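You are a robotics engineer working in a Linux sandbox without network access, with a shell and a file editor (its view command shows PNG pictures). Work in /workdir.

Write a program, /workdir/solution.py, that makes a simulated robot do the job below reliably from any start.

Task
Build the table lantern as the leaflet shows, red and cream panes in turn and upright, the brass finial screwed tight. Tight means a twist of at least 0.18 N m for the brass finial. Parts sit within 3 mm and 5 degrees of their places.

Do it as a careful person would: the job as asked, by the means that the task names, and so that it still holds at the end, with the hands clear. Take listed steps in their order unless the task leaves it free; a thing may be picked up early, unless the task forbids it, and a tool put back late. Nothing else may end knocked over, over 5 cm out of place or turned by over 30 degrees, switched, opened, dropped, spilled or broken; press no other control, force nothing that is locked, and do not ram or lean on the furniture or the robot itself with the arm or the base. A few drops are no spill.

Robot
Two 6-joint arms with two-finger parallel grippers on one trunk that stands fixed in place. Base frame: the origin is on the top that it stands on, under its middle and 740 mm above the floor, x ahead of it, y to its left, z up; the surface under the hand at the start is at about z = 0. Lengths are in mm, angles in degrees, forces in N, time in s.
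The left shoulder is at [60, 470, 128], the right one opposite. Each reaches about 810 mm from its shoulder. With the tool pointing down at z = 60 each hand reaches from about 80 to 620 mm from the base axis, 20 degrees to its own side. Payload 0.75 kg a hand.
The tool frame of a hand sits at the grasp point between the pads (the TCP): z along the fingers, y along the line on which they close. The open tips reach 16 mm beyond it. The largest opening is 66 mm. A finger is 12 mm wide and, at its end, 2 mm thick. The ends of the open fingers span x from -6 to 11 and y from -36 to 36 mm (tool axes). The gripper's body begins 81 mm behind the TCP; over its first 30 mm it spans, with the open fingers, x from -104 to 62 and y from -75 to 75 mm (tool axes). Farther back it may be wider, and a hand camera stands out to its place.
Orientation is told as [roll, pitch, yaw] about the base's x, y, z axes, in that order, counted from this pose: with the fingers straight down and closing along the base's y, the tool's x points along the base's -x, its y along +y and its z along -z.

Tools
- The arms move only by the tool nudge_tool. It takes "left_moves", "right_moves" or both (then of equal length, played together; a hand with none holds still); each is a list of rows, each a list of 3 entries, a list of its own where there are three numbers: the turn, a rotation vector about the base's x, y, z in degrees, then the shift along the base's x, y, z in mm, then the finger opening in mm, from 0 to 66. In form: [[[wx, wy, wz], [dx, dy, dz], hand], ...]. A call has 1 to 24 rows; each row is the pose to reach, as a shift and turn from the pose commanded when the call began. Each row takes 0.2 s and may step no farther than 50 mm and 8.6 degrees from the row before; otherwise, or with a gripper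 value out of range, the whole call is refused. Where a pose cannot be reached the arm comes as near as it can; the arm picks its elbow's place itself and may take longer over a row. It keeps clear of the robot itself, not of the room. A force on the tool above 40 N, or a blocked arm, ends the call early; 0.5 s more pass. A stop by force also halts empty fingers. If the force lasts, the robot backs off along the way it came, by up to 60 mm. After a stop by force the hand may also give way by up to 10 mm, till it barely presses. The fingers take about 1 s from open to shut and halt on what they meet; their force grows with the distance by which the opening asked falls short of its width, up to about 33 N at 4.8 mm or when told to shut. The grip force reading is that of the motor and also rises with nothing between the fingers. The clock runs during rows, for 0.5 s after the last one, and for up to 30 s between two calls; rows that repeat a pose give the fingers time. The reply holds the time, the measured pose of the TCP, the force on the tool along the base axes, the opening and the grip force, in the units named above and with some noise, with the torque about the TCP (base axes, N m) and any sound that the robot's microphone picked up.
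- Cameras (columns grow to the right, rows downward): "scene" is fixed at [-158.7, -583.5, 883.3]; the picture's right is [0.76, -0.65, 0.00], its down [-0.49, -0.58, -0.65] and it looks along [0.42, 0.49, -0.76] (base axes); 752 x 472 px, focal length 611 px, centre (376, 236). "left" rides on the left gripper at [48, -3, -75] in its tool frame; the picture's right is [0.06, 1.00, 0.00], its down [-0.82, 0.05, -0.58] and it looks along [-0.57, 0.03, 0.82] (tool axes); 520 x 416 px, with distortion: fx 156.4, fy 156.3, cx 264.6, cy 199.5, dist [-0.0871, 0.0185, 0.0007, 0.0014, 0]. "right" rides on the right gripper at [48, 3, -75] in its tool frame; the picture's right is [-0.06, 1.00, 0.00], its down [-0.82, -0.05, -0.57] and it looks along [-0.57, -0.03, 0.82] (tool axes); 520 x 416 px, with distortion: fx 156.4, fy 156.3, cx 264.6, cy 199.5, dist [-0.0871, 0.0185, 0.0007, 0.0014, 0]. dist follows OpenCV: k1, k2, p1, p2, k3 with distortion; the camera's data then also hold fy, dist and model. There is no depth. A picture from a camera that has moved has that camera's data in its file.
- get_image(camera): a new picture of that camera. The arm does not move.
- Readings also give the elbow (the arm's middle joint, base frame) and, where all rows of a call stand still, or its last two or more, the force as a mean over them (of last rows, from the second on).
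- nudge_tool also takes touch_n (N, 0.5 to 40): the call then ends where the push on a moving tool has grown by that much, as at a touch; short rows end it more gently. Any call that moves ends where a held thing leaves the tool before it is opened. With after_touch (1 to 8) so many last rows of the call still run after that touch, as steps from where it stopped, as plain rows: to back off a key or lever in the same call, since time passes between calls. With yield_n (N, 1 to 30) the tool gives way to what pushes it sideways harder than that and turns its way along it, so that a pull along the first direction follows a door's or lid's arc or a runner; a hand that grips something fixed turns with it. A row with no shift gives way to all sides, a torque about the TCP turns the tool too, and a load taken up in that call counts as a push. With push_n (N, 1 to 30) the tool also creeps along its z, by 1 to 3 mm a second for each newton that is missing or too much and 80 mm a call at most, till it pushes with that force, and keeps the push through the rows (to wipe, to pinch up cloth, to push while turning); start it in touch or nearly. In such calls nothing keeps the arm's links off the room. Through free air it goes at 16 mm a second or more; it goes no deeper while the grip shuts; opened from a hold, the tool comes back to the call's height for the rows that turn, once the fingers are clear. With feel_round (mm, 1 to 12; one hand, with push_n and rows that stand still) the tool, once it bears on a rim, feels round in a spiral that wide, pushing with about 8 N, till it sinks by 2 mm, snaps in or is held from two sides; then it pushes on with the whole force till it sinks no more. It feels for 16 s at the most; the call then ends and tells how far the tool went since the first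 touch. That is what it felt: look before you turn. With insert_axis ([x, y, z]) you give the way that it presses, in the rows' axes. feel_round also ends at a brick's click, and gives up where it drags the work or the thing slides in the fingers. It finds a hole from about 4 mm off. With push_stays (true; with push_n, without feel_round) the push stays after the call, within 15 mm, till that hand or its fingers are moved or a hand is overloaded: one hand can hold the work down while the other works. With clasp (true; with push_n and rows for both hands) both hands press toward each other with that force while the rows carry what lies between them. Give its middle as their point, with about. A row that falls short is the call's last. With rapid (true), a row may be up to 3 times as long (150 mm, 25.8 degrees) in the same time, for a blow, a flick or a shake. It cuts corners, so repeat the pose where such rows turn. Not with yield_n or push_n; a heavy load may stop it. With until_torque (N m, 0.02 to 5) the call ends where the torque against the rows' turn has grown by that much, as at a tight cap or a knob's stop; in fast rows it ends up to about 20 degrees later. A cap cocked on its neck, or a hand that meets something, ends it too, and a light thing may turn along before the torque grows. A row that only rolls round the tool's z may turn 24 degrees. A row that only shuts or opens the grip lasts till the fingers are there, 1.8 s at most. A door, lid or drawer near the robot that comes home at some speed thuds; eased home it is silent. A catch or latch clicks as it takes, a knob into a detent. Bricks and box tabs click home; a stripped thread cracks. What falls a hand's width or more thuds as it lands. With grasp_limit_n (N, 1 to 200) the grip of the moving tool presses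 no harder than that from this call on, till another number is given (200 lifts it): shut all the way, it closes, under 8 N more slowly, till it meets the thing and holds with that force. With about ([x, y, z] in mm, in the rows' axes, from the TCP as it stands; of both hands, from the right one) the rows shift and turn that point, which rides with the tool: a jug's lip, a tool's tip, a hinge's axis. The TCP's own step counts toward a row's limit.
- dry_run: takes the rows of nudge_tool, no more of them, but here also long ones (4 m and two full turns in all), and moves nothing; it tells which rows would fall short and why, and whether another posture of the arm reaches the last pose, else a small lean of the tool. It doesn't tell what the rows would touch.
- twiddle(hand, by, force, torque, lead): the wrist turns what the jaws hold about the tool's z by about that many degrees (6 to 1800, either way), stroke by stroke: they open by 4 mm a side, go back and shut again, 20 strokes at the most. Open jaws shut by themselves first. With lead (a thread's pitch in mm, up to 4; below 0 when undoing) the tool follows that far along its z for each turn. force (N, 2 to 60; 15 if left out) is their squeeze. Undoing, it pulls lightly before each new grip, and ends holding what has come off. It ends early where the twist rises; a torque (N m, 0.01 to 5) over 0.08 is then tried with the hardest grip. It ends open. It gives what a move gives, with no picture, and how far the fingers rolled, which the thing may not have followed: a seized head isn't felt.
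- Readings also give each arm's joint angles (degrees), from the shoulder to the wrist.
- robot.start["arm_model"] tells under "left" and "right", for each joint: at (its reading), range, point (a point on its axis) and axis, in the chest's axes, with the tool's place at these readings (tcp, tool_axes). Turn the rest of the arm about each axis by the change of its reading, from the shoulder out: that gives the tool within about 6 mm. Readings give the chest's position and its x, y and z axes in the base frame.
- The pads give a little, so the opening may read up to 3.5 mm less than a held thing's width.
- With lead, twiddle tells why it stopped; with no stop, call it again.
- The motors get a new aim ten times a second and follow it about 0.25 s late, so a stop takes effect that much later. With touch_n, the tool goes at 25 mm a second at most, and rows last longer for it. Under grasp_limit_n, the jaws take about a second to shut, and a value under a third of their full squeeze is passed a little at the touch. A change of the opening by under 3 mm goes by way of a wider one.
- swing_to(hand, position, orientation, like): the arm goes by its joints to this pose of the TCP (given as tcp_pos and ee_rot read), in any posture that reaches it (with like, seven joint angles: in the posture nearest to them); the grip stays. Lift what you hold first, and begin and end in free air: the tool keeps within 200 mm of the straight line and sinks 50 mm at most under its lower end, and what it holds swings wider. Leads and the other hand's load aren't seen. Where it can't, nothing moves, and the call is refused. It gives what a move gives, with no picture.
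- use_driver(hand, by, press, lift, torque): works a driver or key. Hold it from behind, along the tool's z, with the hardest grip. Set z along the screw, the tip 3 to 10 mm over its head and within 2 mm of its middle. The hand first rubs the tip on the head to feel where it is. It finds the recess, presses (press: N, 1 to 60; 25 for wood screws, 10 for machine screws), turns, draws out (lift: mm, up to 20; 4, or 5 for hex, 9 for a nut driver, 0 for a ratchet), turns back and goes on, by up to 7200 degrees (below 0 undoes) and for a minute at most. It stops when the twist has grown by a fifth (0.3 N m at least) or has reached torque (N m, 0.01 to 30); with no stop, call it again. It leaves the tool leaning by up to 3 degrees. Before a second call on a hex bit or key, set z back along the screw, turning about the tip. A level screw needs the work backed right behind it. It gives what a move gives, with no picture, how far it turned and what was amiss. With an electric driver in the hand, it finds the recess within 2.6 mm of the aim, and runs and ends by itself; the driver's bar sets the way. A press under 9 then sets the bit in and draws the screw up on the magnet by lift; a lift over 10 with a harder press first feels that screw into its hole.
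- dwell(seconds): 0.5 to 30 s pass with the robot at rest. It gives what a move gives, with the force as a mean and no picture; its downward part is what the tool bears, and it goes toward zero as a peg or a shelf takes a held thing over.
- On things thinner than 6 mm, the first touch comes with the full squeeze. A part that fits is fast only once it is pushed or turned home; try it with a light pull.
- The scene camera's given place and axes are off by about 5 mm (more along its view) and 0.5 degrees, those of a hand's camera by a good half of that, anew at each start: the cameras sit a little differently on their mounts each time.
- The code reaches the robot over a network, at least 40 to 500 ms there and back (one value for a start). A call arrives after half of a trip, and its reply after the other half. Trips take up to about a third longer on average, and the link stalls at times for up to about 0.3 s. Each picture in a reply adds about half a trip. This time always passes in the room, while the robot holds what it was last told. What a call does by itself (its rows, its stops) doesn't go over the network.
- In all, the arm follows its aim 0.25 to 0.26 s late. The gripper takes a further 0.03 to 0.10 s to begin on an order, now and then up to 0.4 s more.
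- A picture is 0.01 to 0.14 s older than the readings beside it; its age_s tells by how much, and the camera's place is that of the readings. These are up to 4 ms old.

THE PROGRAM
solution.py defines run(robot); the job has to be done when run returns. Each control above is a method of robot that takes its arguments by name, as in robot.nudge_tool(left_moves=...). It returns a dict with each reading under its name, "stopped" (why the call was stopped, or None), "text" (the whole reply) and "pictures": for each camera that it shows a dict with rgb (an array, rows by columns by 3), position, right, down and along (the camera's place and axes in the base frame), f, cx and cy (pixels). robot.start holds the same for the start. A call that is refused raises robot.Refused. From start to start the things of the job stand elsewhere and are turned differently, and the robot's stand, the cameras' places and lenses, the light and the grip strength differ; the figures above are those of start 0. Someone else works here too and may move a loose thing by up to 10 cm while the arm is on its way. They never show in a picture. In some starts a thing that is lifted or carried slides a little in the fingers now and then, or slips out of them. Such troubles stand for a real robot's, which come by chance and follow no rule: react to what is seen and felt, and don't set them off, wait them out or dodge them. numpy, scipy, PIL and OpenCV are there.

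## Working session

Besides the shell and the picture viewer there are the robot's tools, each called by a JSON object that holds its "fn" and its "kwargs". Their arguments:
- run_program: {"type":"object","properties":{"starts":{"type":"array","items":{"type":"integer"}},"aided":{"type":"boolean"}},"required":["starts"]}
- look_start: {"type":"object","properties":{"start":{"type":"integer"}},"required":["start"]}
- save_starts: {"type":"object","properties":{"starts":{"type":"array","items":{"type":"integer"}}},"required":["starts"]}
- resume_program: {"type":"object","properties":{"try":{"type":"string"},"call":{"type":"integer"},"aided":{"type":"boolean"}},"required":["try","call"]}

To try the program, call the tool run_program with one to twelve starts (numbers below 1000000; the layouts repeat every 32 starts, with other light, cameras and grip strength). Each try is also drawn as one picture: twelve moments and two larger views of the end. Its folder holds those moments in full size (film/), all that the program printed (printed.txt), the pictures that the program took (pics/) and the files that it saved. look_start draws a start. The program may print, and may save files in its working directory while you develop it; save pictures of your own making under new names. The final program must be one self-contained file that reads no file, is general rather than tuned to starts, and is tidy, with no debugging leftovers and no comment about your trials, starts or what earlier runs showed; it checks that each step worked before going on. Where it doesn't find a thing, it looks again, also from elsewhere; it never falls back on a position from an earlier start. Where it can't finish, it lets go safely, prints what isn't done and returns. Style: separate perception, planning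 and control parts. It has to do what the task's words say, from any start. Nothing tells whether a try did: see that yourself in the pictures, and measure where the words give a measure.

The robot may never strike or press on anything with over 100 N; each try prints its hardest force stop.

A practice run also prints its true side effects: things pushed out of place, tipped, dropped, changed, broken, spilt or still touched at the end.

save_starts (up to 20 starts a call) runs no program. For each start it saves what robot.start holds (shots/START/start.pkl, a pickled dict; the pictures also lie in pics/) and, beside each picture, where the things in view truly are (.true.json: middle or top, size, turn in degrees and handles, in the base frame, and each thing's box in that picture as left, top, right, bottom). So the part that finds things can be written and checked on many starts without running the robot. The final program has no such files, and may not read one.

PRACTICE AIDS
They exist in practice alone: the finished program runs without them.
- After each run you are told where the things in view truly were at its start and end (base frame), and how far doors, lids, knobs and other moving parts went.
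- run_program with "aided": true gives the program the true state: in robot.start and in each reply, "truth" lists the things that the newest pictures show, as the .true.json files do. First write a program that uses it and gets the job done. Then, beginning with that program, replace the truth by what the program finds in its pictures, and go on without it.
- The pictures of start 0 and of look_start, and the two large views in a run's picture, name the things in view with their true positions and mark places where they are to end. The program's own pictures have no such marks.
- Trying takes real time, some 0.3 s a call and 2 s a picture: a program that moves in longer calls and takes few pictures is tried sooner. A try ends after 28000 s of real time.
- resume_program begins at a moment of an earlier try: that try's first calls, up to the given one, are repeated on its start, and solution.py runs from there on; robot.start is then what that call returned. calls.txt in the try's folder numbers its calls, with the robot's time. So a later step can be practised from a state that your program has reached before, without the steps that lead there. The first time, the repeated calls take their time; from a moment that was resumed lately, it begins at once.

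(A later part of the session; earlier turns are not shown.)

```bash
cd /workdir; cat src/00_head.py src/25_parts.py src/70_hands.py
```

```text
"""Builds the table lantern: candle, shade, six posts, six panes, crown frame, roof and finial.

Lengths are in mm and angles in degrees. A pose is a 4 x 4 matrix.
"""
import contextlib
import functools
import itertools
from dataclasses import dataclass

import cv2
import numpy as np

cv2.setNumThreads(1)
WIDE_OPEN = 66.0
DECK = 24.0
RACK_TOP = 20.0
SOCKET = 14.0
POST_CIRCLE = 70.0
POST_SHOULDER = 104.5


def hole_frame(index):
    return level(polar(POST_CIRCLE, 60 * index, DECK))


def slot_frame(index):
    return level(polar(POST_CIRCLE * np.sqrt(0.75), 60 * index + 30, DECK), 60 * index + 120)


def base_shape():
    shape = Shape().outline(hexagon(88.9, DECK), 16).prism(hexagon(88.9, DECK), 0).prism(hexagon(93.5, 8), 0)
    shape.outline(hexagon(93.6, 8.9), 7).outline(hexagon(91.25, 11.6), 7, 1)
    for index in range(6):
        shape.circle(hole_frame(index)[:3, 3], 4.8, 10, 1)
        shape.outline(carry(slot_frame(index), rectangle(54, 5.4, 0)), [10, 1], 1)
    return shape.circle((DECK + 8) * Z, 21.7, 24).circle((DECK + 8) * Z, 18.7, 24)


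def candle_shape():
    shape = Shape().circle(38 * Z, 18, 30).circle(0 * Z, 18, 24).flank((18, 0), (18, 38), 8).drum(18, 0, 38)
    return shape.flank((2, 39), (3.8, 44), 2).circle(44 * Z, 3.8, 10).flank((3.8, 44), (0.3, 56), 4).drum(1, 38, 56)


def shade_shape():
    shape = Shape().circle(66 * Z, 26, 36).circle(66 * Z, 23.5, 30).circle(0 * Z, 26, 24)
    return shape.flank((26, 0), (26, 66), 10).drum(26, 0, 66)


def post_shape():
    shape = Shape().flank((7.2, SOCKET), (7.2, POST_SHOULDER), 10).drum(7.3, SOCKET, POST_SHOULDER)
    shape.circle(POST_SHOULDER * Z, 7.2, 20).circle(SOCKET * Z, 7.2, 18).circle(POST_SHOULDER * Z, 4.1, 12)
    shape.flank((4.4, 2), (4.4, SOCKET), 6).circle(0 * Z, 3.6, 20)
    return shape.flank((4.1, POST_SHOULDER), (4.1, 109), 2).flank((4.1, 109), (1.2, 114), 2).drum(3.2, 0, 112)


def pane_shape():
    shape = Shape().outline(rectangle(52.5, 5, 104), [12, 2]).outline(rectangle(52.5, 3, 0), [10, 1])
    shape.prism(rectangle(52.5, 5, 104), 0.5)
    for corner in rectangle(52.5, 5, 0):
        shape.line(corner, corner + 104 * Z, 8)
    for y in (2.5, -2.5):
        shape.outline(np.array([(-22, y, 4.3), (22, y, 4.3), (22, y, 88), (-22, y, 88)]), [8, 7])
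    return shape


def crown_shape():
    shape = Shape().outline(hexagon(82.4, 10), 10).outline(hexagon(82.4, 0), 8).outline(hexagon(57.8, 10), 6)
    for angle in range(0, 360, 60):
        shape.circle(polar(POST_CIRCLE, angle, 10), 4.2, 10)
    shape.flank((8, 12), (8, 46), 6).circle(46 * Z, 8, 14).circle(10 * Z, 8, 12).flank((2.8, 47), (2.8, 56), 3)
    return shape.prism(hexagon(82.4, 10), 0).drum(8, 10, 46).drum(2.8, 46, 58)


def roof_shape():
    shape = Shape().outline(hexagon(99, 9), 14).circle(42 * Z, 15, 20).circle(42 * Z, 8.5, 14).circle(33 * Z, 15, 16)
    for angle in range(0, 360, 60):
        for side in (1.3, -1.3):
            eave, knee, top = carry(level(yaw=angle), [(99, side, 10.3), (60, side, 16.6), (15.5, side, 35.2)])
            shape.line(eave, knee, 4).line(knee, top, 4)
    return shape.prism(hexagon(99, 9), 0).prism(hexagon(57, 15), 0).prism(hexagon(34, 24), 0).drum(15, 33, 42)


def finial_shape():
    shape = Shape().circle(14.3 * Z, 13, 24).circle(0 * Z, 13, 24).circle(26.3 * Z, 8.5, 14)
    shape.flank((13, 0), (13, 14.3), 3).flank((13, 14.3), (6, 21), 3).flank((6, 23), (8.5, 26.3), 2)
    shape.flank((8.5, 26.3), (6, 32), 2).flank((6, 32), (0.5, 37), 3)
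    return shape.drum(13, 0, 14.3).drum(7, 21, 30).drum(1, 30, 37)


@dataclass(eq=False)
class Kind:
    """A sort of thing and how it is handled."""

    name: str
    shape: Shape
    radius: float
    height: float
    period: float  # It looks the same after a turn by this angle.
    grip_height: float = 0
    grip_width: float = 0
    pad: tuple = (4, 0, 6)  # The point of the tool that goes to the grip height on the thing's axis.
    opening: float = WIDE_OPEN
    weight: float = 0  # In N.
    lift: float = 30  # How far it is raised at first. A stretched arm can do little more than slide the base.
    entry: float = 0  # How far above its seat it first meets what guides it there.
    seats: tuple = ()


def rack_kind(name, top, columns, rows, mouth, counts):
    """A rack with this top and a grid of sockets, whose mouths have this outline."""
    seats = tuple(level((x, y, RACK_TOP - SOCKET)) for x in columns for y in rows)
    shape = Shape().outline(top, 12).outline(top * (1, 1, 0), 8).prism(top, 0)
    for seat in seats:
        shape.outline(carry(seat, mouth), counts, 1)
    return Kind(name, shape, norm(top[0, :2]), RACK_TOP, 180, seats=seats)


ROUND = 15
FINGERTIP = (4.5, 0, 11)
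BASE = Kind("base", base_shape(), 94, 32, 60, 29.5, 43.5, FINGERTIP, weight=4.2, lift=12)
CANDLE = Kind("candle", candle_shape(), 18, 56, ROUND, 27, 36, opening=56, weight=0.3, entry=8)
SHADE = Kind("shade", shade_shape(), 26, 66, ROUND, 55, 52, weight=0.3, entry=8)
POST = Kind("post", post_shape(), 7.5, 114, ROUND, 93, 14.5, opening=30, entry=SOCKET)
PANE = Kind("pane", pane_shape(), 27, 104, 180, 95, 5, opening=20, entry=SOCKET)
CROWN = Kind("crown frame", crown_shape(), 83, 58, 60, 33, 16, opening=36, weight=1.0, entry=9.5)
ROOF = Kind("roof", roof_shape(), 99, 42, 60, 38.5, 30, FINGERTIP, opening=48, weight=1.0, entry=8)
FINIAL = Kind("finial", finial_shape(), 13, 37, ROUND, 7.5, 26, (0, 0, 11), opening=46, weight=0.4, entry=5)
POST_RACK = rack_kind("post rack", rectangle(130, 90, RACK_TOP), (-45, 0, 45), (-25, 25), hexagon(6.1, SOCKET), 1)
PANE_RACK = rack_kind("pane rack", rectangle(144.5, 140, RACK_TOP), (-35, 35), (-52, 0, 52),
                      rectangle(55, 5.5, SOCKET), [5, 1])
LEAFLET = Shape().prism(rectangle(200, 480, 330) + 92 * X, -100)
SLIM = (POST, PANE)
COVERS = (CROWN, ROOF)  # In the fingers, these hide the lantern from the hand's camera.
PANE_COLOURS = ("red", "cream")
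# The small things, with the room that each needs beside the base in order to be picked up when its turn comes.
SMALL = {CANDLE: 15, SHADE: 15, FINIAL: 75}

# Where the parts belong, in the base's frame.
SEATS = {CANDLE: [level(DECK * Z)], SHADE: [level(DECK * Z)],
         POST: [raised(hole_frame(index), -SOCKET) for index in range(6)],
         PANE: [raised(slot_frame(index), -SOCKET) for index in range(6)],
         CROWN: [level(114.5 * Z)], ROOF: [level(120 * Z)], FINIAL: [level(167.3 * Z)]}
# From how far above its seat a part comes straight down, clear of what is there already.
OVERHEAD = {CANDLE: 26, SHADE: 72, POST: 130, PANE: 130, CROWN: 28, ROOF: 65, FINIAL: 25}
THREAD, PITCH = 5.3, 1.0  # From its seat on the stud, the finial screws down by this much.


class Thing:
    """One thing on the table, or seated in another."""

    def __init__(self, kind, seat, holder=None):
        self.kind, self.seat, self.holder, self.colour = kind, seat, holder, None
        self.origin = self.goal = None  # While it is carried: (holder, seat) from where and to where.

    @property
    def frame(self):
        return self.seat if self.holder is None else self.holder.frame @ self.seat
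# ======================================================================================
# Control: taking things and letting them go
# ======================================================================================

class Missing(Trouble):
    """A thing is not where it was."""

    def __init__(self, thing):
        super().__init__(f"the {thing.kind.name} is not where it was")
        self.thing = thing.holder or thing


class Hands:
    """Both arms. One works at a time, while the other waits at its own side."""

    def __init__(self, robot):
        self.robot, self.arms = robot, [Arm(robot, hand) for hand in ("left", "right")]
        self.bench, self.parked = Bench([arm.chain.shoulder for arm in self.arms]), set()

    def _other(self, arm):
        return self.arms[arm is self.arms[0]]

    def _go(self, arm, goal):
        skin = hand_skin(round(max(arm.width, arm.opening)))
        if arm.cargo:
            skin = np.vstack([skin, np.pad(carry(arm.cargo.seat, arm.cargo.kind.shape.skin), ((0, 0), (0, 1)))])
        margin, pace = (4, 10) if arm.cargo and arm.cargo.kind is BASE else (14, 30)
        arm.move(*plan_route(arm, goal, skin, Room(self.bench.obstacles(arm.cargo)), margin), pace=pace)
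        dbg('went', arm.hand, goal[:3, 3], step_between(goal, arm.tool))  #DBG

    def park(self, arm):
        if arm not in self.parked:
            self._go(arm, pointing(arm.chain.shoulder * (1, 0.95, 0) + (240, 0, 240), 0))
            self.parked.add(arm)

    def travel(self, arm, goal):
        self.park(self._other(arm))
        self.parked.discard(arm)
        self._go(arm, goal)

    def rise(self, arm, height):
        arm.move(raised(arm.tool, height), pace=12)
        if not arm.aim_known:
            arm.reset_aim()

    def overview(self):
        return View(self.robot.get_image(camera="scene")["pictures"]["scene"])

    def see(self, arm, thing):
        """Measures where a thing is. One that doesn't show well is taken to sit where it did in its holder."""
        view = arm.look()
        if not self.bench.track(view, thing) and not (thing.holder and self.bench.track(view, thing.holder)):
            raise Missing(thing)

    def watch(self, arm, anchor=None):
        """Measures how the cargo sits in the fingers, and where the thing is that it goes to."""
        if not arm.holds(arm.cargo.kind):
            raise Trouble(f"the {arm.cargo.kind.name} has left the fingers")
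        view = arm.look()
        self.bench.track_held(view, arm.cargo)
        if anchor and not self.bench.track(view, anchor):
            raise Missing(anchor)

    def confirm(self, arm, thing):
        """Tells if a thing sits in its seat; looks from where the hand is, then from other sides."""
        if self.bench.track(arm.look(), thing):
            return True
        top = thing.frame[:3, 3] + (thing.kind.height + 45) * Z
        for turn in (0, -60, 60):
            self.travel(arm, pointing(top, heading(top - arm.chain.shoulder) + turn))
            if self.bench.track(arm.look(), thing):
                return True
        return False

    def present(self, arm):
        """Holds the cargo up to the other hand's camera, which sees it from the side."""
        other, grasp = self._other(arm), inverse(arm.cargo.seat)
        tool = level(yaw=90 - heading(grasp[:3, 1])) @ grasp
        tool[:3, 3] = 240, 60 * arm.side, 275
        self.travel(arm, tool)
        self.parked.discard(other)
        other.opening = WIDE_OPEN
        self._go(other, pointing(arm.cargo.frame[:3, 3] + (0, 115 * other.side, 0), 90 * arm.side, 45))
        self.bench.track_side(other.look(), arm.cargo)
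        truth(arm.cargo)  #DBG

    def take(self, thing, transfer):
        arm, kind = transfer.arm, thing.kind

        def above(height):
            return raised(thing.frame @ transfer.grasp, height)

        clear = kind.height - kind.grip_height + 25
        arm.opening = kind.opening
        self.travel(arm, above(clear))
        self.see(arm, thing)
        arm.move(above(clear - 5), above(3 if kind.pad[2] > 8 else 0), pace=12)
        self.see(arm, thing)
        arm.settle(above(0), 0.9)
        drift = step_between(np.eye(4), inverse(arm.tool) @ above(0))
        arm.grip(0)
        dbg('GRASP', kind.name, drift, 'width', arm.width)  #DBG
        if not arm.holds(kind) or arm.width > kind.grip_width + 3:
            arm.grip(kind.opening)
            raise Missing(thing)
        thing.origin, thing.goal = (thing.holder, thing.seat), None
        thing.holder, thing.seat = arm, pose(drift[3:] * (1, 0, 1), drift[1] * Y) @ inverse(transfer.grasp)
        arm.cargo = thing
        arm.move(raised(arm.tool, kind.lift), pace=6)
        self.watch(arm)

    def let_go(self, arm, holder, seat):
        thing, arm.cargo = arm.cargo, None
        thing.holder, thing.seat = holder, seat
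        arm.relax()
        arm.grip(thing.kind.opening)
        self.rise(arm, thing.kind.height - thing.kind.grip_height + 25)

    def stand(self, arm, spot):
        """Stands the cargo on the table."""
        thing = arm.cargo
        self.travel(arm, raised(spot, min(thing.kind.lift, 20)) @ inverse(thing.seat))
        self.watch(arm)
        arm.move(raised(spot, 4) @ inverse(thing.seat), pace=6)
        for _ in range(3):
            arm.dip(thing.frame[2, 3] + 3)
            dbg('stood', step_between(spot, thing.frame))  #DBG
            if thing.frame[2, 3] < 1.5:
                break
        self.let_go(arm, None, upright(thing.frame))
        self.see(arm, thing)
```

```bash
cd /workdir; cat src/60_arm.py src/80_job.py
```

```text
# ======================================================================================
# Control: one arm
# ======================================================================================

class Halted(Trouble):
    """A move has ended early."""


class Arm:
    """Moves a hand to true poses. The joints are soft: each command allows for their sag and their friction."""

    SHOULDER = 1
    SOFTNESS = np.array([0.04, 0.038, 0.018, 0.05, 0.05, 0.0])  # Degrees for 1 N on a lever of 1 mm a degree.
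    UNBORNE_WEIGHT = 4.2  # What the motors leave of the arm's own weight, in N at the gripper.
    FRICTION = np.array([0.14, 0.13, 0.12, 0.14, 0.24, 0.18])  # How far a joint trails, in degrees, without sag.
    CREEP = np.array([0.27, 0.03, 0.17, 0.31, 0.33, 0.25])  # The share of a smaller drive that a joint creeps by.

    def __init__(self, robot, hand):
        self.robot, self.hand = robot, hand
        self.chain = Chain(robot.start, hand)
        self.side = 1 if hand == "left" else -1
        self._read(robot.start)
        self.aim, self.aim_known, self.opening, self.cargo = self.reading, False, WIDE_OPEN, None
        view = View(robot.start["pictures"][hand])
        self.rigging, self.rigging_steps = inverse(self.reading) @ view.pose, []
        self.calibration = Calibration(self.chain, view, self.rigging, self.width)

    @property
    def tool(self):
        return self.calibration.tool(self.joints)

    frame = tool

    @property
    def pivot(self):
        """The point of the tool that is steered: the foot of what it carries, or else the grasp point."""
        return self.cargo.seat[:3, 3] if self.cargo else np.zeros(3)

    @property
    def twist(self):
        """The torque against a clockwise turn of the tool, in N m."""
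        return -float(self.reading[:3, 2] @ self.reply[self.hand + "_ft_torque"])

    def _read(self, reply):
        roll, pitch, yaw = reply[self.hand + "_ee_rot"]
        turned = pose(turn=pitch * Y) @ pose(turn=roll * X) @ FINGERS_DOWN
        self.reading = level(reply[self.hand + "_tcp_pos"], yaw) @ turned
        self.joints = self.chain.solve(self.reading)
        self.width, self.reply = reply[self.hand + "_width"], reply

    def _command(self, control, aim, **arguments):
        """Calls a control of the robot that leaves this pose commanded."""
        try:
            reply = control(**arguments)
        except self.robot.Refused as refusal:
            raise Trouble(f"a move of the {self.hand} arm was refused: {refusal}") from refusal
        self._read(reply)
        self.aim = aim
        if reply["stopped"] or "out of reach" in reply["text"]:
            self.aim, self.aim_known = self.chain.forward(self._balance(self.joints)[0]), False
            raise Halted(f"the {self.hand} arm stopped short: {reply['stopped'] or 'out of reach'}")

    def reset_aim(self):
        """Rows count from the commanded pose, which no reading tells; a short swing in free air sets it."""
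        aim = raised(self.reading, 10)
        self._command(self.robot.swing_to, aim, hand=self.hand, position=aim[:3, 3].tolist(),
                      orientation=self.reply[self.hand + "_ee_rot"], like=self.reply[self.hand + "_joint angles"])
        self.aim_known = True

    def look(self):
        view = View(self.robot.get_image(camera=self.hand)["pictures"][self.hand])
        self.rigging_steps.append(step_between(self.rigging, inverse(self.reading) @ view.pose))
        self.joints = self.chain.solve(view.pose @ inverse(nudged(self.rigging, np.median(self.rigging_steps, 0))))
        self.calibration.mask_fingers(view, self.width)
        view.pose = self.calibration.camera(self.joints)
        note_view(view)  #DBG
        return view

    def _nudge(self, steps, **options):
        rows = [[step[:3].tolist(), step[3:].tolist(), float(self.opening)] for step in steps]
        self._command(self.robot.nudge_tool, nudged(self.aim, steps[-1]), **{self.hand + "_moves": rows}, **options)

    def _send(self, commands):
        """Plays joint commands as rows."""
        poses = [self.aim]
        for command in commands:
            start, step = poses[-1], step_between(poses[-1], self.chain.forward(command))
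            count = int(max(norm(step[:3]) / 8.4, norm(step[3:]) / 48)) + 1
            poses += [nudged(start, step * (k + 1) / count) for k in range(count)]
        for chunk in np.array_split(poses[1:], (len(poses) + 19) // 21):
            self._nudge([step_between(self.aim, target) for target in chunk])

    def _balance(self, joints):
        """The command under which the joints rest at these angles, and how much more it takes to move them."""
        sag = -self.UNBORNE_WEIGHT * self.SOFTNESS * self.chain.slopes(joints, -100 * Z)[5]
        load = self.cargo.kind.weight if self.cargo else 0
        burden = -load * self.SOFTNESS * self.chain.slopes(joints, 20 * Z)[5] if load else 0
        return joints - sag - burden, self.FRICTION + 0.76 * np.abs(sag + 0.2 * burden)

    def _route(self, targets, pace):
        """Joint angles row by row, with the tool going straight from pose to pose and slowing at each."""
        route, here = [self.joints], self.tool
        for index, target in enumerate(within_reach(self, target) for target in targets):
            length = way_length(self, here, target)
            if length < 1.5 and index + 1 < len(targets):
                continue
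            rows = int(length / pace) + 1
            shares = np.arange(1, rows + 1) / rows
            if length / rows > 5:
                shares = np.r_[shares[:-1], 1 - np.array([0.45, 0.15, 0]) / rows]
            route += [self.calibration.joints(tool) for tool in way(self, here, target, shares)]
            here = target
        return route

    def move(self, *targets, pace=30.0):
        """Goes through the poses, at pace mm a row."""
        route = self._route(targets, pace)
        lead, commands = np.zeros(6), []
        for before, joints in zip(route, route[1:]):
            lead = np.clip(lead + (joints - before) / 0.15, -1, 1)
            rest, friction = self._balance(joints)
            commands.append(rest + lead * friction)
        self._send([*commands, commands[-1], commands[-1], rest])

    def _inch(self, step):
        """Turns the joints by a small step; the smallest are crept, with a drive below the friction."""
        rest, friction = self._balance(self.joints)
        drive = np.sign(step) * np.minimum(np.abs(step) / self.CREEP, np.abs(step) + friction)
        self._send([rest + share * drive for share in (0.7, 1, 1, 1, 1)] + [rest + step])

    def settle(self, target, tolerance, hover=0.0):
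        """Brings the pivot to its place, or so far above it that the shoulder alone can dip it there."""
        goal = self.calibration.joints(target)
        slopes = self.chain.slopes(goal, self.pivot)
        rise = slopes[5, self.SHOULDER]
        goal[self.SHOULDER] += hover / rise
        across = slopes - np.outer(slopes[:, self.SHOULDER] / rise, slopes[5])
        for _ in range(7):
            step = goal - self.joints
            error, height = across @ step, slopes[5] @ step
            dbg('  settle', error[:5], height)  #DBG
            if norm(error[:3]) < 0.3 + tolerance / 2 and norm(error[3:]) < 3:
                if norm(error[3:]) < tolerance and abs(height) < 1.3:
                    return
                step[:5] = np.linalg.solve(across.T @ across + np.eye(6), across.T @ error)[:5]
                step[self.SHOULDER] = (height - slopes[5] @ step) / rise * (abs(height) > 1.0)
            self._inch(step)

    def dip(self, depth, keep_pressing=False):
        """Lowers the pivot with the shoulder alone, while friction holds the other joints still."""
        rest, friction = self._balance(self.joints)
        step = -depth / self.chain.slopes(self.joints, self.pivot)[5, self.SHOULDER] * np.eye(6)[self.SHOULDER]
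        commands = [rest + np.sign(step) * friction + share * step for share in (0.25, 0.5, 0.75, 1, 1, 1)]
        self._send(commands[:4] if keep_pressing else [*commands, rest + step])

    def relax(self):
        """Stops pushing against whatever the hand touches."""
        self._send([self._balance(self.joints)[0]])

    def roll(self, angle, rows, point=(0, 0, 0), **options):
        """Turns the tool about its z axis through a point of its own, clockwise as seen from the wrist."""
        axes, turns = self.aim[:3, :3], np.linspace(0, angle * Z, rows + 1)[1:]
        self._nudge([np.r_[axes @ turn, axes @ (point - rotation(turn) @ point)] for turn in turns], **options)

    def room_to_roll(self):
        """How far the tool can roll clockwise, and (below zero) the other way."""
        return self.joints[5] - self.chain.limits[5] - (10, -10)

    def grip(self, opening):
        self.opening = opening
        self._nudge([np.zeros(6)])

    def holds(self, kind):
        return max(kind.grip_width - 6, 2) < self.width and "left the tool" not in self.reply["text"]
# ======================================================================================
# The job
# ======================================================================================

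ORDER = [CANDLE, SHADE, POST, PANE, CROWN, ROOF, FINIAL]


class Job:
    """The steps of the leaflet, and what is done when one of them goes wrong."""

    def __init__(self, robot):
        self.hands = Hands(robot)
        self.arms, self.bench, self.scout = self.hands.arms, self.hands.bench, Scout(self.hands)
        self.astray, self.screwing = [], None

    def _shift(self, thing, spots):
        """Stands a thing on the first of the spots that a hand can bring it to."""
        source = Access(self.arms, self.bench, thing, thing.frame)
        for spot in spots:
            transfer = plan_transfer(self.arms, thing.kind, source, Access(self.arms, self.bench, thing, spot))
            if transfer.cost < UNWORKABLE:
                dbg('SHIFT', thing.kind.name, spot[:2, 3], transfer.arm.hand, transfer.cost, 180 - tilt_of(transfer.grasp))  #DBG
                self.hands.take(thing, transfer)
                self.hands.stand(transfer.arm, spot @ transfer.turn)
                return
        raise Trouble(f"no hand can move the {thing.kind.name}")

    def _set_out(self):
        base, site = self.bench.one(BASE), plan_site(self.arms, self.bench)
        moving = norm(step_between(upright(base.frame), site)) > 0.1
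        for kind, needed in SMALL.items():
            thing = self.bench.one(kind)
            gaps = kind.shape.gaps(thing.frame, np.linspace(base.frame[:3, 3], site[:3, 3], 8)) - BASE.radius
            if (gaps[-1] < needed or gaps.min() < 8) and (moving or kind is FINIAL):
                self._shift(thing, plan_spots(self.arms, self.bench, thing, site))
        if moving:
            self._shift(base, [site])

    def _add(self, kind):
        base = self.bench.one(BASE)
        thing, seat, transfer = plan_next(self.arms, self.bench, kind)
        if transfer.cost >= UNWORKABLE and kind in SMALL:
            self._shift(thing, plan_spots(self.arms, self.bench, thing, base.frame))
            thing, seat, transfer = plan_next(self.arms, self.bench, kind)
        dbg('ADD', kind.name, thing.frame[:2, 3], (base.frame @ seat)[:2, 3], transfer.arm.hand, transfer.cost, 180 - tilt_of(transfer.grasp))  #DBG
        if transfer.cost >= UNWORKABLE:
            raise Trouble(f"no hand can bring the {kind.name} to its place")
        arm, seat, overview = transfer.arm, seat @ transfer.turn, None
        anchor = self.bench.one({ROOF: CROWN, FINIAL: ROOF}.get(kind, BASE))
        if kind in COVERS:
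            self.hands.travel(arm, raised(base.frame @ seat @ transfer.grasp, max(OVERHEAD[kind], 40)))
            self.hands.see(arm, anchor)
            overview = self.hands.overview()
        self.hands.take(thing, transfer)
        below = np.eye(4) if anchor is base else SEATS[anchor.kind][0] @ level(yaw=60 * round(yaw_of(anchor.seat) / 60))
        Fitting(self.hands, arm, anchor, inverse(below) @ seat).carry_out(overview)
        if kind is FINIAL:
            self.screwing = Screwing(self.hands, arm, thing)
            self.screwing.begin()
            return
        self.hands.let_go(arm, *thing.goal)
        if not self.hands.confirm(arm, thing):
            raise Lost(f"the {kind.name} has not stayed in its place")
        dbg('LEFT', kind.name, step_between(seat, thing.seat)); truth(thing)  #DBG

    def _add_all(self, kind):
        while any(thing.holder is not self.bench.one(BASE) for thing in self.bench.all(kind)):
            checkpoint(self, ORDER.index(kind) + 1)  #DBG
            self._add(kind)

    def _trace(self, arm):
        """Finds out what has become of a cargo that has left the fingers."""
        thing = arm.cargo
        last = thing.frame
        near = [(holder, seat) for holder, seat in filter(None, (thing.origin, thing.goal))
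                if holder and norm((holder.frame @ seat - last)[:2, 3]) < 8]
        self.hands.let_go(arm, *(near[0] if near else (None, upright(last))))
        if near and self.hands.confirm(arm, thing):
            return
        if thing.kind in SLIM:
            raise Lost(f"a {thing.kind.name} has fallen out of the fingers")
        thing.holder, thing.seat = None, upright(last)
        self.astray.append(thing)

    def _free(self, arm):
        """Makes an arm ready to move again, after it has lost its cargo or stopped short."""
        if arm.cargo and not arm.holds(arm.cargo.kind):
            self._trace(arm)
        if not arm.aim_known:
            self.hands.rise(arm, 35)

    def _put_back(self, arm):
        if arm.cargo:
            holder, seat = arm.cargo.origin
            if holder:
                Fitting(self.hands, arm, holder, seat).carry_out()
                self.hands.let_go(arm, holder, seat)
            else:
                self.hands.stand(arm, upright(seat))

    def _put_aside(self, arm):
        if arm.cargo:
            points = table_grid(20)
            cost = reach_cost(arm.chain, points, 100) - np.minimum(self.bench.gaps(points, arm.cargo), 150) / 20
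            self.hands.stand(arm, level(points[cost.argmin()], yaw_of(arm.cargo.frame)))

    def _recover(self):
        """Empties the hands, and finds the things that have gone astray."""
        for step in (self._free, self._put_back):
            for arm in self.arms:
                step(arm)
        while self.astray:
            self.scout.find_again(self.astray[-1])
            self.astray.pop()

    def _persist(self, step, *arguments):
        for attempt in itertools.count():
            try:
                self._recover()
                return step(*arguments)
            except Trouble as trouble:
                dbg('TROUBLE', trouble)  #DBG
                if attempt == 5:
                    raise
                if isinstance(trouble, Missing) and trouble.thing not in self.astray:
                    self.astray.append(trouble.thing)

    def _inspect(self):
        for kind in (ROOF, FINIAL):
            if not self.hands.confirm(self.screwing.arm, self.bench.one(kind)):
                raise Lost(f"the {kind.name} has not stayed in its place")
            dbg('INSPECT', kind.name, self.bench.one(kind).frame[2, 3], tilt_of(self.bench.one(kind).frame)); truth(self.bench.one(kind))  #DBG

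    def carry_out(self):
        self._persist(self.scout.take_stock)
        checkpoint(self, 0)  #DBG
        with contextlib.suppress(Trouble):  # The lantern may also be built where the base stands.
            self._persist(self._set_out)
        for kind in ORDER:
            self._persist(self._add_all, kind)
        checkpoint(self, 99)  #DBG
        self._persist(self.screwing.finish)
        self._persist(self._inspect)

    def stand_clear(self):
        """Empties the hands and parks them, as far as that can be done."""
        for step in (self._free, self._put_back, self._put_aside, self.hands.park):
            for arm in self.arms:
                with contextlib.suppress(Trouble, Lost):
                    step(arm)

    def shortcomings(self):
        """Names what is not as the leaflet shows it."""
        base = self.bench.one(BASE)
        for kind in ORDER:
            height = SEATS[kind][0][2, 3] - THREAD * (kind is FINIAL)
            seated = [thing for thing in self.bench.all(kind) if thing.holder is base
                      and abs(thing.frame[2, 3] - height) < 3 and tilt_of(thing.frame) < 5]
            if len(seated) < len(SEATS[kind]):
                yield f"{kind.name}: {len(seated)} of {len(SEATS[kind])} in place"
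        if not self.screwing or self.screwing.twist < TWIST_NEEDED:
            yield "finial: not felt to be tight"


def run(robot):
    job = Job(robot)
    JOB[0] = job  #DBG
    try:
        job.carry_out()
    except (Trouble, Lost) as trouble:
        print(f"Stopped, because {trouble}.")
    job.stand_clear()
    shortcomings = "; ".join(job.shortcomings())
    print(f"Not done. {shortcomings}." if shortcomings else "The lantern is built.")
```

```bash
cd /workdir; cat src/72_fitting.py src/73_screwing.py src/75_scout.py
```

```text
# ======================================================================================
# Control: fitting a part into its seat
# ======================================================================================

# Where a part is tried until it goes in, beside the place that the pictures tell: one list for each attempt.
NEAR_TAPS = [np.zeros(3), np.zeros(3), polar(1.3, 0), polar(1.3, 180)]
WIDE_TAPS = [polar(2.3, angle) for angle in (0, 180, 45, 225, 135, 315, 90, 270)]
ATTEMPTS = (NEAR_TAPS, [*NEAR_TAPS[1:], polar(1.3, 90), polar(1.3, 270)], [np.zeros(3), *WIDE_TAPS])


class Fitting:
    """Brings an arm's cargo into a seat, which is given in the frame of an anchor."""

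    def __init__(self, hands, arm, anchor, seat):
        self.hands, self.arm, self.anchor, self.seat = hands, arm, anchor, seat
        self.thing, self.kind, self.root = arm.cargo, arm.cargo.kind, anchor.holder or anchor
        self.thing.goal = self.root, inverse(self.root.frame) @ anchor.frame @ seat

    def _above(self, height, aside=(0, 0, 0)):
        return raised(level(aside) @ self.anchor.frame @ self.seat, height) @ inverse(self.thing.seat)

    def _offset(self):
        return self.thing.frame[:3, 3] - (self.anchor.frame @ self.seat)[:3, 3]

    def _watch(self):
        self.hands.watch(self.arm, None if self.kind in COVERS else self.anchor)

    def _lane(self):
        """Where, beside its seat, the part goes down. For a pane there is little room between the posts."""
        if self.kind is not PANE or self.anchor.kind is not BASE:
            return np.zeros(3)
        inward = -unit(self.anchor.frame[:3, :2] @ self.seat[:2, 3])
        return min((18 * inward, -22 * inward),
                   key=lambda aside: strain(self.arm, self._above(60, aside)) + aside @ inward / 100)

    def _sound(self, lane):
        """Feels how far a slim part has slid in the fingers, by lowering it onto the flat beside its seat."""
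        entry = self.kind.entry
        aside = 11 * unit(lane if lane.any() else (self.anchor.frame @ self.seat)[:3, 1])
        self.arm.move(self._above(entry + 14, aside), pace=6)
        self.arm.settle(self._above(entry, aside), 1.5, hover=14)
        for _ in range(5):
            before = self._offset()[2]
            self.arm.dip(7)
            if self._offset()[2] > before - 3.5:
                break
        self._watch()
        dbg('SOUND', self.kind.name, self._offset() - entry * Z); truth(self.thing)  #DBG
        self.thing.seat = inverse(self.arm.tool) @ raised(self.thing.frame, entry - self._offset()[2])
        self.arm.dip(-8)
        self.arm.move(self._above(entry + 18, lane), pace=6)

    def _approach(self, overview, again):
        lane, entry = self._lane(), self.kind.entry
        self.hands.travel(self.arm, self._above(OVERHEAD[self.kind], lane))
        self._watch()
        if overview and not self.hands.bench.has_stayed(self.root, overview, self.hands.overview()):
            raise Missing(self.root)
        if self.kind in SLIM:
            self.arm.move(self._above(OVERHEAD[self.kind] - 4, lane), self._above(entry + 18, lane), pace=16)
            self._watch()
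            if again:
                self._sound(lane)
        self.arm.move(self._above(self._offset()[2] - 3, lane), self._above(entry + 8), self._above(entry + 4), pace=8)
        self._watch()

    def _enter(self, taps):
        """Lowers the part lightly at one place after another; tells if it has gone in."""
        entry = self.kind.entry
        for tap in carry(level(yaw=yaw_of(self.arm.tool)), taps):
            self.arm.settle(self._above(entry, tap), 0.55, hover=3.5)
            before = self._offset()  #DBG
            self.arm.dip(self._offset()[2] - entry + 5)
            self._watch()
            dbg('TAP', self.kind.name, tap[:2], before, step_between(self.anchor.frame @ self.seat, self.thing.frame)); truth(self.thing)  #DBG
            if self._offset()[2] < entry - 2.3:
                return True
            self.arm.dip(-4)
        return False

    def _push_home(self):
        """Tells if the part has come to rest in its seat. A slim one that has slid in the fingers seems higher."""
        self.arm.move(self._above(-1, self._offset() * (1, 1, 0)), pace=3)
        for _ in range(2):
            if self._offset()[2] > 1.5 or self.kind in COVERS:
                self.arm.dip(5)
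            self._watch()
            dbg('SEATED', self.kind.name, step_between(self.anchor.frame @ self.seat, self.thing.frame)); truth(self.thing)  #DBG
            if self._offset()[2] < 2.2:
                return self._offset()[2] > -2.5 or self.kind not in COVERS
        return self.kind in SLIM and self._offset()[2] < self.kind.entry - 5

    def carry_out(self, overview=None):
        """Leaves the part seated and still in the fingers. An overview shows where the anchor was measured."""
        for taps in ATTEMPTS:
            self._approach(overview, taps is not NEAR_TAPS)
            if self._enter(taps) and self._push_home():
                return
            clear, lane = self.kind.entry + 18, self._lane()
            self.arm.move(self._above(clear - 8, self._offset() * (1, 1, 0)), self._above(clear, lane),
                          self._above(OVERHEAD[self.kind], lane), pace=10)
            if self.kind in SLIM:
                self.hands.present(self.arm)
        raise Trouble(f"the {self.kind.name} does not go into its place")
# ======================================================================================
# Control: screwing the finial down
# ======================================================================================

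# Readings of the twist, in N m. They hold some 0.03 of the wrist's friction; from 0.3 on the posts give way.
TWIST_SNUG, TWIST_NEEDED, TWIST_WANTED = 0.1, 0.215, 0.25
FIRM_PAD = (3, 0, 11.5)  # Here the fingers pass on the most twist.


class Screwing:
    """Turns the finial, which sits on its stud, in long strokes of the wrist until it is tight."""

    def __init__(self, hands, arm, finial):
        self.hands, self.arm, self.finial, self.twist = hands, arm, finial, 0.0

    def _release(self):
        self.arm.cargo = None
        self.arm.relax()
        self.arm.grip(FINIAL.opening)

    def _grasp(self, pad):
        """Closes the fingers on the finial, with the wrist wound back."""
        def above(height):
            place = self.finial.frame[:3, 3] + (FINIAL.grip_height + height) * Z
            return pointing(place, heading(place - self.arm.chain.shoulder) + roll) @ level(-np.array(pad))

        roll = self.arm.chain.limits[5, 1] - 15
        if norm((above(0) - self.arm.tool)[:3, 3]) > 8:
            self.hands.travel(self.arm, above(30))
            self.hands.see(self.arm, self.finial)
            self.arm.move(above(25), above(2), pace=12)
        else:
            self.arm.roll(self.arm.room_to_roll()[1], 15)
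        self.hands.see(self.arm, self.finial)
        for height in (0, 2, 4):  # Too low, the fingers close on the roof's collar, which is wider.
            self.arm.settle(above(height), 0.7)
            self.arm.grip(0)
            if self.arm.holds(FINIAL) and self.arm.width < FINIAL.grip_width + 1:
                return
            self._release()
        raise Missing(self.finial)

    def _stroke(self):
        """Turns the finial as far as the wrist goes, and lets go; tells if it has met the roof."""
        start = self.arm.joints[5]
        self.arm.dip(3, keep_pressing=True)
        try:
            self.arm.roll(self.arm.room_to_roll()[0], 24, until_torque=TWIST_SNUG)
            snug = False
        except Halted:
            snug = True
        dbg('STROKE', start - self.arm.joints[5], self.arm.twist, self.arm.tool[:3, 3], self.finial.seat[:3, 3]); truth(self.finial)  #DBG
        self.finial.seat = raised(self.finial.seat, (self.arm.joints[5] - start) * PITCH / 360)
        self._release()
        if snug:
            self.hands.rise(self.arm, 35)
        return snug

    def _tighten(self):
        """Turns on in small steps, then eases off so that the posts stand straight again; gives the twist reached.

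        The fingers may slide over the finial's corners at first; they hold once they lie on its flats.
        """
        twists, reached = [0.0], 0.0
        for _ in range(18):
            self.arm.roll(3, 3, FIRM_PAD)
            twists.append(self.arm.twist)
            reached = max(reached, np.mean(twists[-2:]), twists[-1] - 0.04)
            if reached >= TWIST_WANTED:
                break
        dbg('TIGHTEN', np.array(twists), self.arm.width); truth(self.finial)  #DBG
        for _ in range(5):
            self.arm.roll(-2.5, 2, FIRM_PAD)
            dbg('  ease', self.arm.twist)  #DBG
            if self.arm.twist < 0:
                break
        self._release()
        return reached

    def begin(self):
        """Lets go of the finial after a first stroke, in which the thread takes."""
        self.finial.holder, self.finial.seat = self.finial.goal
        self.arm.cargo = None
        self._stroke()

    def finish(self):
        """Goes on until the finial is tight, or the fingers have slipped on it several times."""
        snug, slips_left = False, 4
        for _ in range(20):
            self._grasp(FIRM_PAD if snug else FINIAL.pad)
            if snug:
                twist = self._tighten()
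                self.twist, snug = max(self.twist, twist), twist > TWIST_SNUG
                slips_left -= snug
            else:
                snug = self._stroke()
            if self.twist >= TWIST_NEEDED or not slips_left:
                break
        self.hands.rise(self.arm, 55)
# ======================================================================================
# Control: looking round
# ======================================================================================

STATIONS = ((250, 50), (400, 130), (270, 240), (110, 200), (290, 430), (400, 380))  # For the left hand.
TOURS = ((250, 90), (225, 40), (270, 0))  # Height of the hand, and how far it is turned inward.


class Scout:
    """Finds the things with the hands' cameras."""

    def __init__(self, hands):
        self.hands, self.arms, self.bench = hands, hands.arms, hands.bench

    def _tour(self, height, turn, near=None):
        """Views from all stations, or from the four nearest to a point."""
        stops = [(arm, np.array([x, arm.side * y, height])) for arm in self.arms for x, y in STATIONS[::arm.side]]
        if near is not None:
            farthest = sorted(norm(place - near) for _, place in stops)[3]
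            stops = [(arm, place) for arm, place in stops if norm(place - near) <= farthest]
        shots = []
        for arm, place in stops:
            self.hands.travel(arm, pointing(place, -turn * arm.side))
            shots.append((arm.look(), arm, arm.joints))
        note_survey(shots)  #DBG
        return shots

    def _calibrate(self, arm, frame):
        """Corrects an arm's readings from three close views of the base; gives the base's frame, if seen."""
        facing, seen = heading(frame[:3, 3] - arm.chain.shoulder), 0
        for turn, height, tilt in ((0, 150, 10), (-70, 145, 0), (70, 145, 0)):
            place = frame[:3, 3] + polar(15, facing + turn, height) - polar(15, facing)
            self.hands.travel(arm, pointing(place, facing + turn, tilt))
            view = arm.look()
            fit = seek(view, [(BASE.shape, np.eye(4))], [frame @ level(yaw=yaw) for yaw in (0, -7, 7)],
                       1.3 * ROUGH_SPREAD, 35)
            dbg('cal', fit.quality, fit.frame[:3, 3]); keep(view, fit)  #DBG
            if fit.quality > 0.45:
                sighting, seen = inverse(view.pose) @ fit.frame, seen + 1
                arm.calibration.learn(arm.joints, sighting, fit.covariance)
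                frame = upright(arm.calibration.camera(arm.joints) @ sighting)
        return frame if seen >= 2 else None

    def _find_base(self, top):
        """Enters the base, and turns the arms' waists so that both arms agree on where it is."""
        base = Thing(BASE, np.eye(4))
        frame, frames = find(top, self.bench, base, rough=True), {}
        for arm in (self.arms[1], *self.arms):  # If the arms disagree much, the base may have been moved meanwhile.
            frame = frames[arm.hand] = None if frame is None else self._calibrate(arm, frame)
            if frame is None:
                return
            if len(frames) == 2 and norm((frames["left"] - frames["right"])[:3, 3]) < 12:
                break
        swings = np.radians([arm.side * np.cross(Z, frame[:3, 3] - arm.chain.shoulder) for arm in self.arms])
        turns = np.linalg.solve(swings @ swings.T + 3 * np.eye(2), swings @ (frames["left"] - frames["right"])[:3, 3])
        dbg('waists', turns)  #DBG
        for arm, turn in zip(self.arms, turns):
            arm.calibration.errors[0] += turn
        base.seat = level(-turns[0] * swings[0]) @ frames["left"]
        self.bench.things.append(base)

    def _enter(self, top, kind):
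        """Enters a thing, with the parts that stand in it, if the views show it."""
        known, thing = self.bench.things, Thing(kind, np.eye(4))
        members = [Thing(POST if kind is POST_RACK else PANE, seat, thing) for seat in kind.seats]
        self.bench.things = [*known, thing, *members]
        thing.seat = find(top, self.bench, thing)
        if thing.seat is None or kind is PANE_RACK and not tell_colours(top.views, self.bench, members):
            self.bench.things = known

    def take_stock(self):
        for tour in TOURS:
            shots = self._tour(*tour)
            views = [view for view, _, _ in shots]
            if not self.bench.one(BASE):
                self._find_base(TopView(views))
            if self.bench.one(BASE):
                for view, arm, joints in shots:
                    view.pose = arm.calibration.camera(joints)
                top = TopView(views)
                self.bench.leaflet = top.leaflet()
                for kind in LOOKS:
                    if not self.bench.one(kind):
                        self._enter(top, kind)
            lacking = [kind.name for kind in LOOKS if not self.bench.one(kind)]
            if not lacking:
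                return
        raise Lost("not found on the table: " + ", ".join(lacking))

    def find_again(self, thing):
        """Looks for a thing that stands somewhere else now: first round its last place, then everywhere."""
        for tour, near in [(TOURS[0], thing.frame[:3, 3]), *((tour, None) for tour in TOURS[1:])]:
            frame = find(TopView([view for view, _, _ in self._tour(*tour, near)]), self.bench, thing)
            if frame is not None:
                turn = wrap(yaw_of(frame) - yaw_of(thing.frame), thing.kind.period)
                thing.seat = level(frame[:3, 3], yaw_of(thing.frame) + turn)
                dbg('FOUND AGAIN', thing.kind.name, frame[:2, 3])  #DBG
                return
        raise Lost(f"the {thing.kind.name} does not stand anywhere on the table")
```

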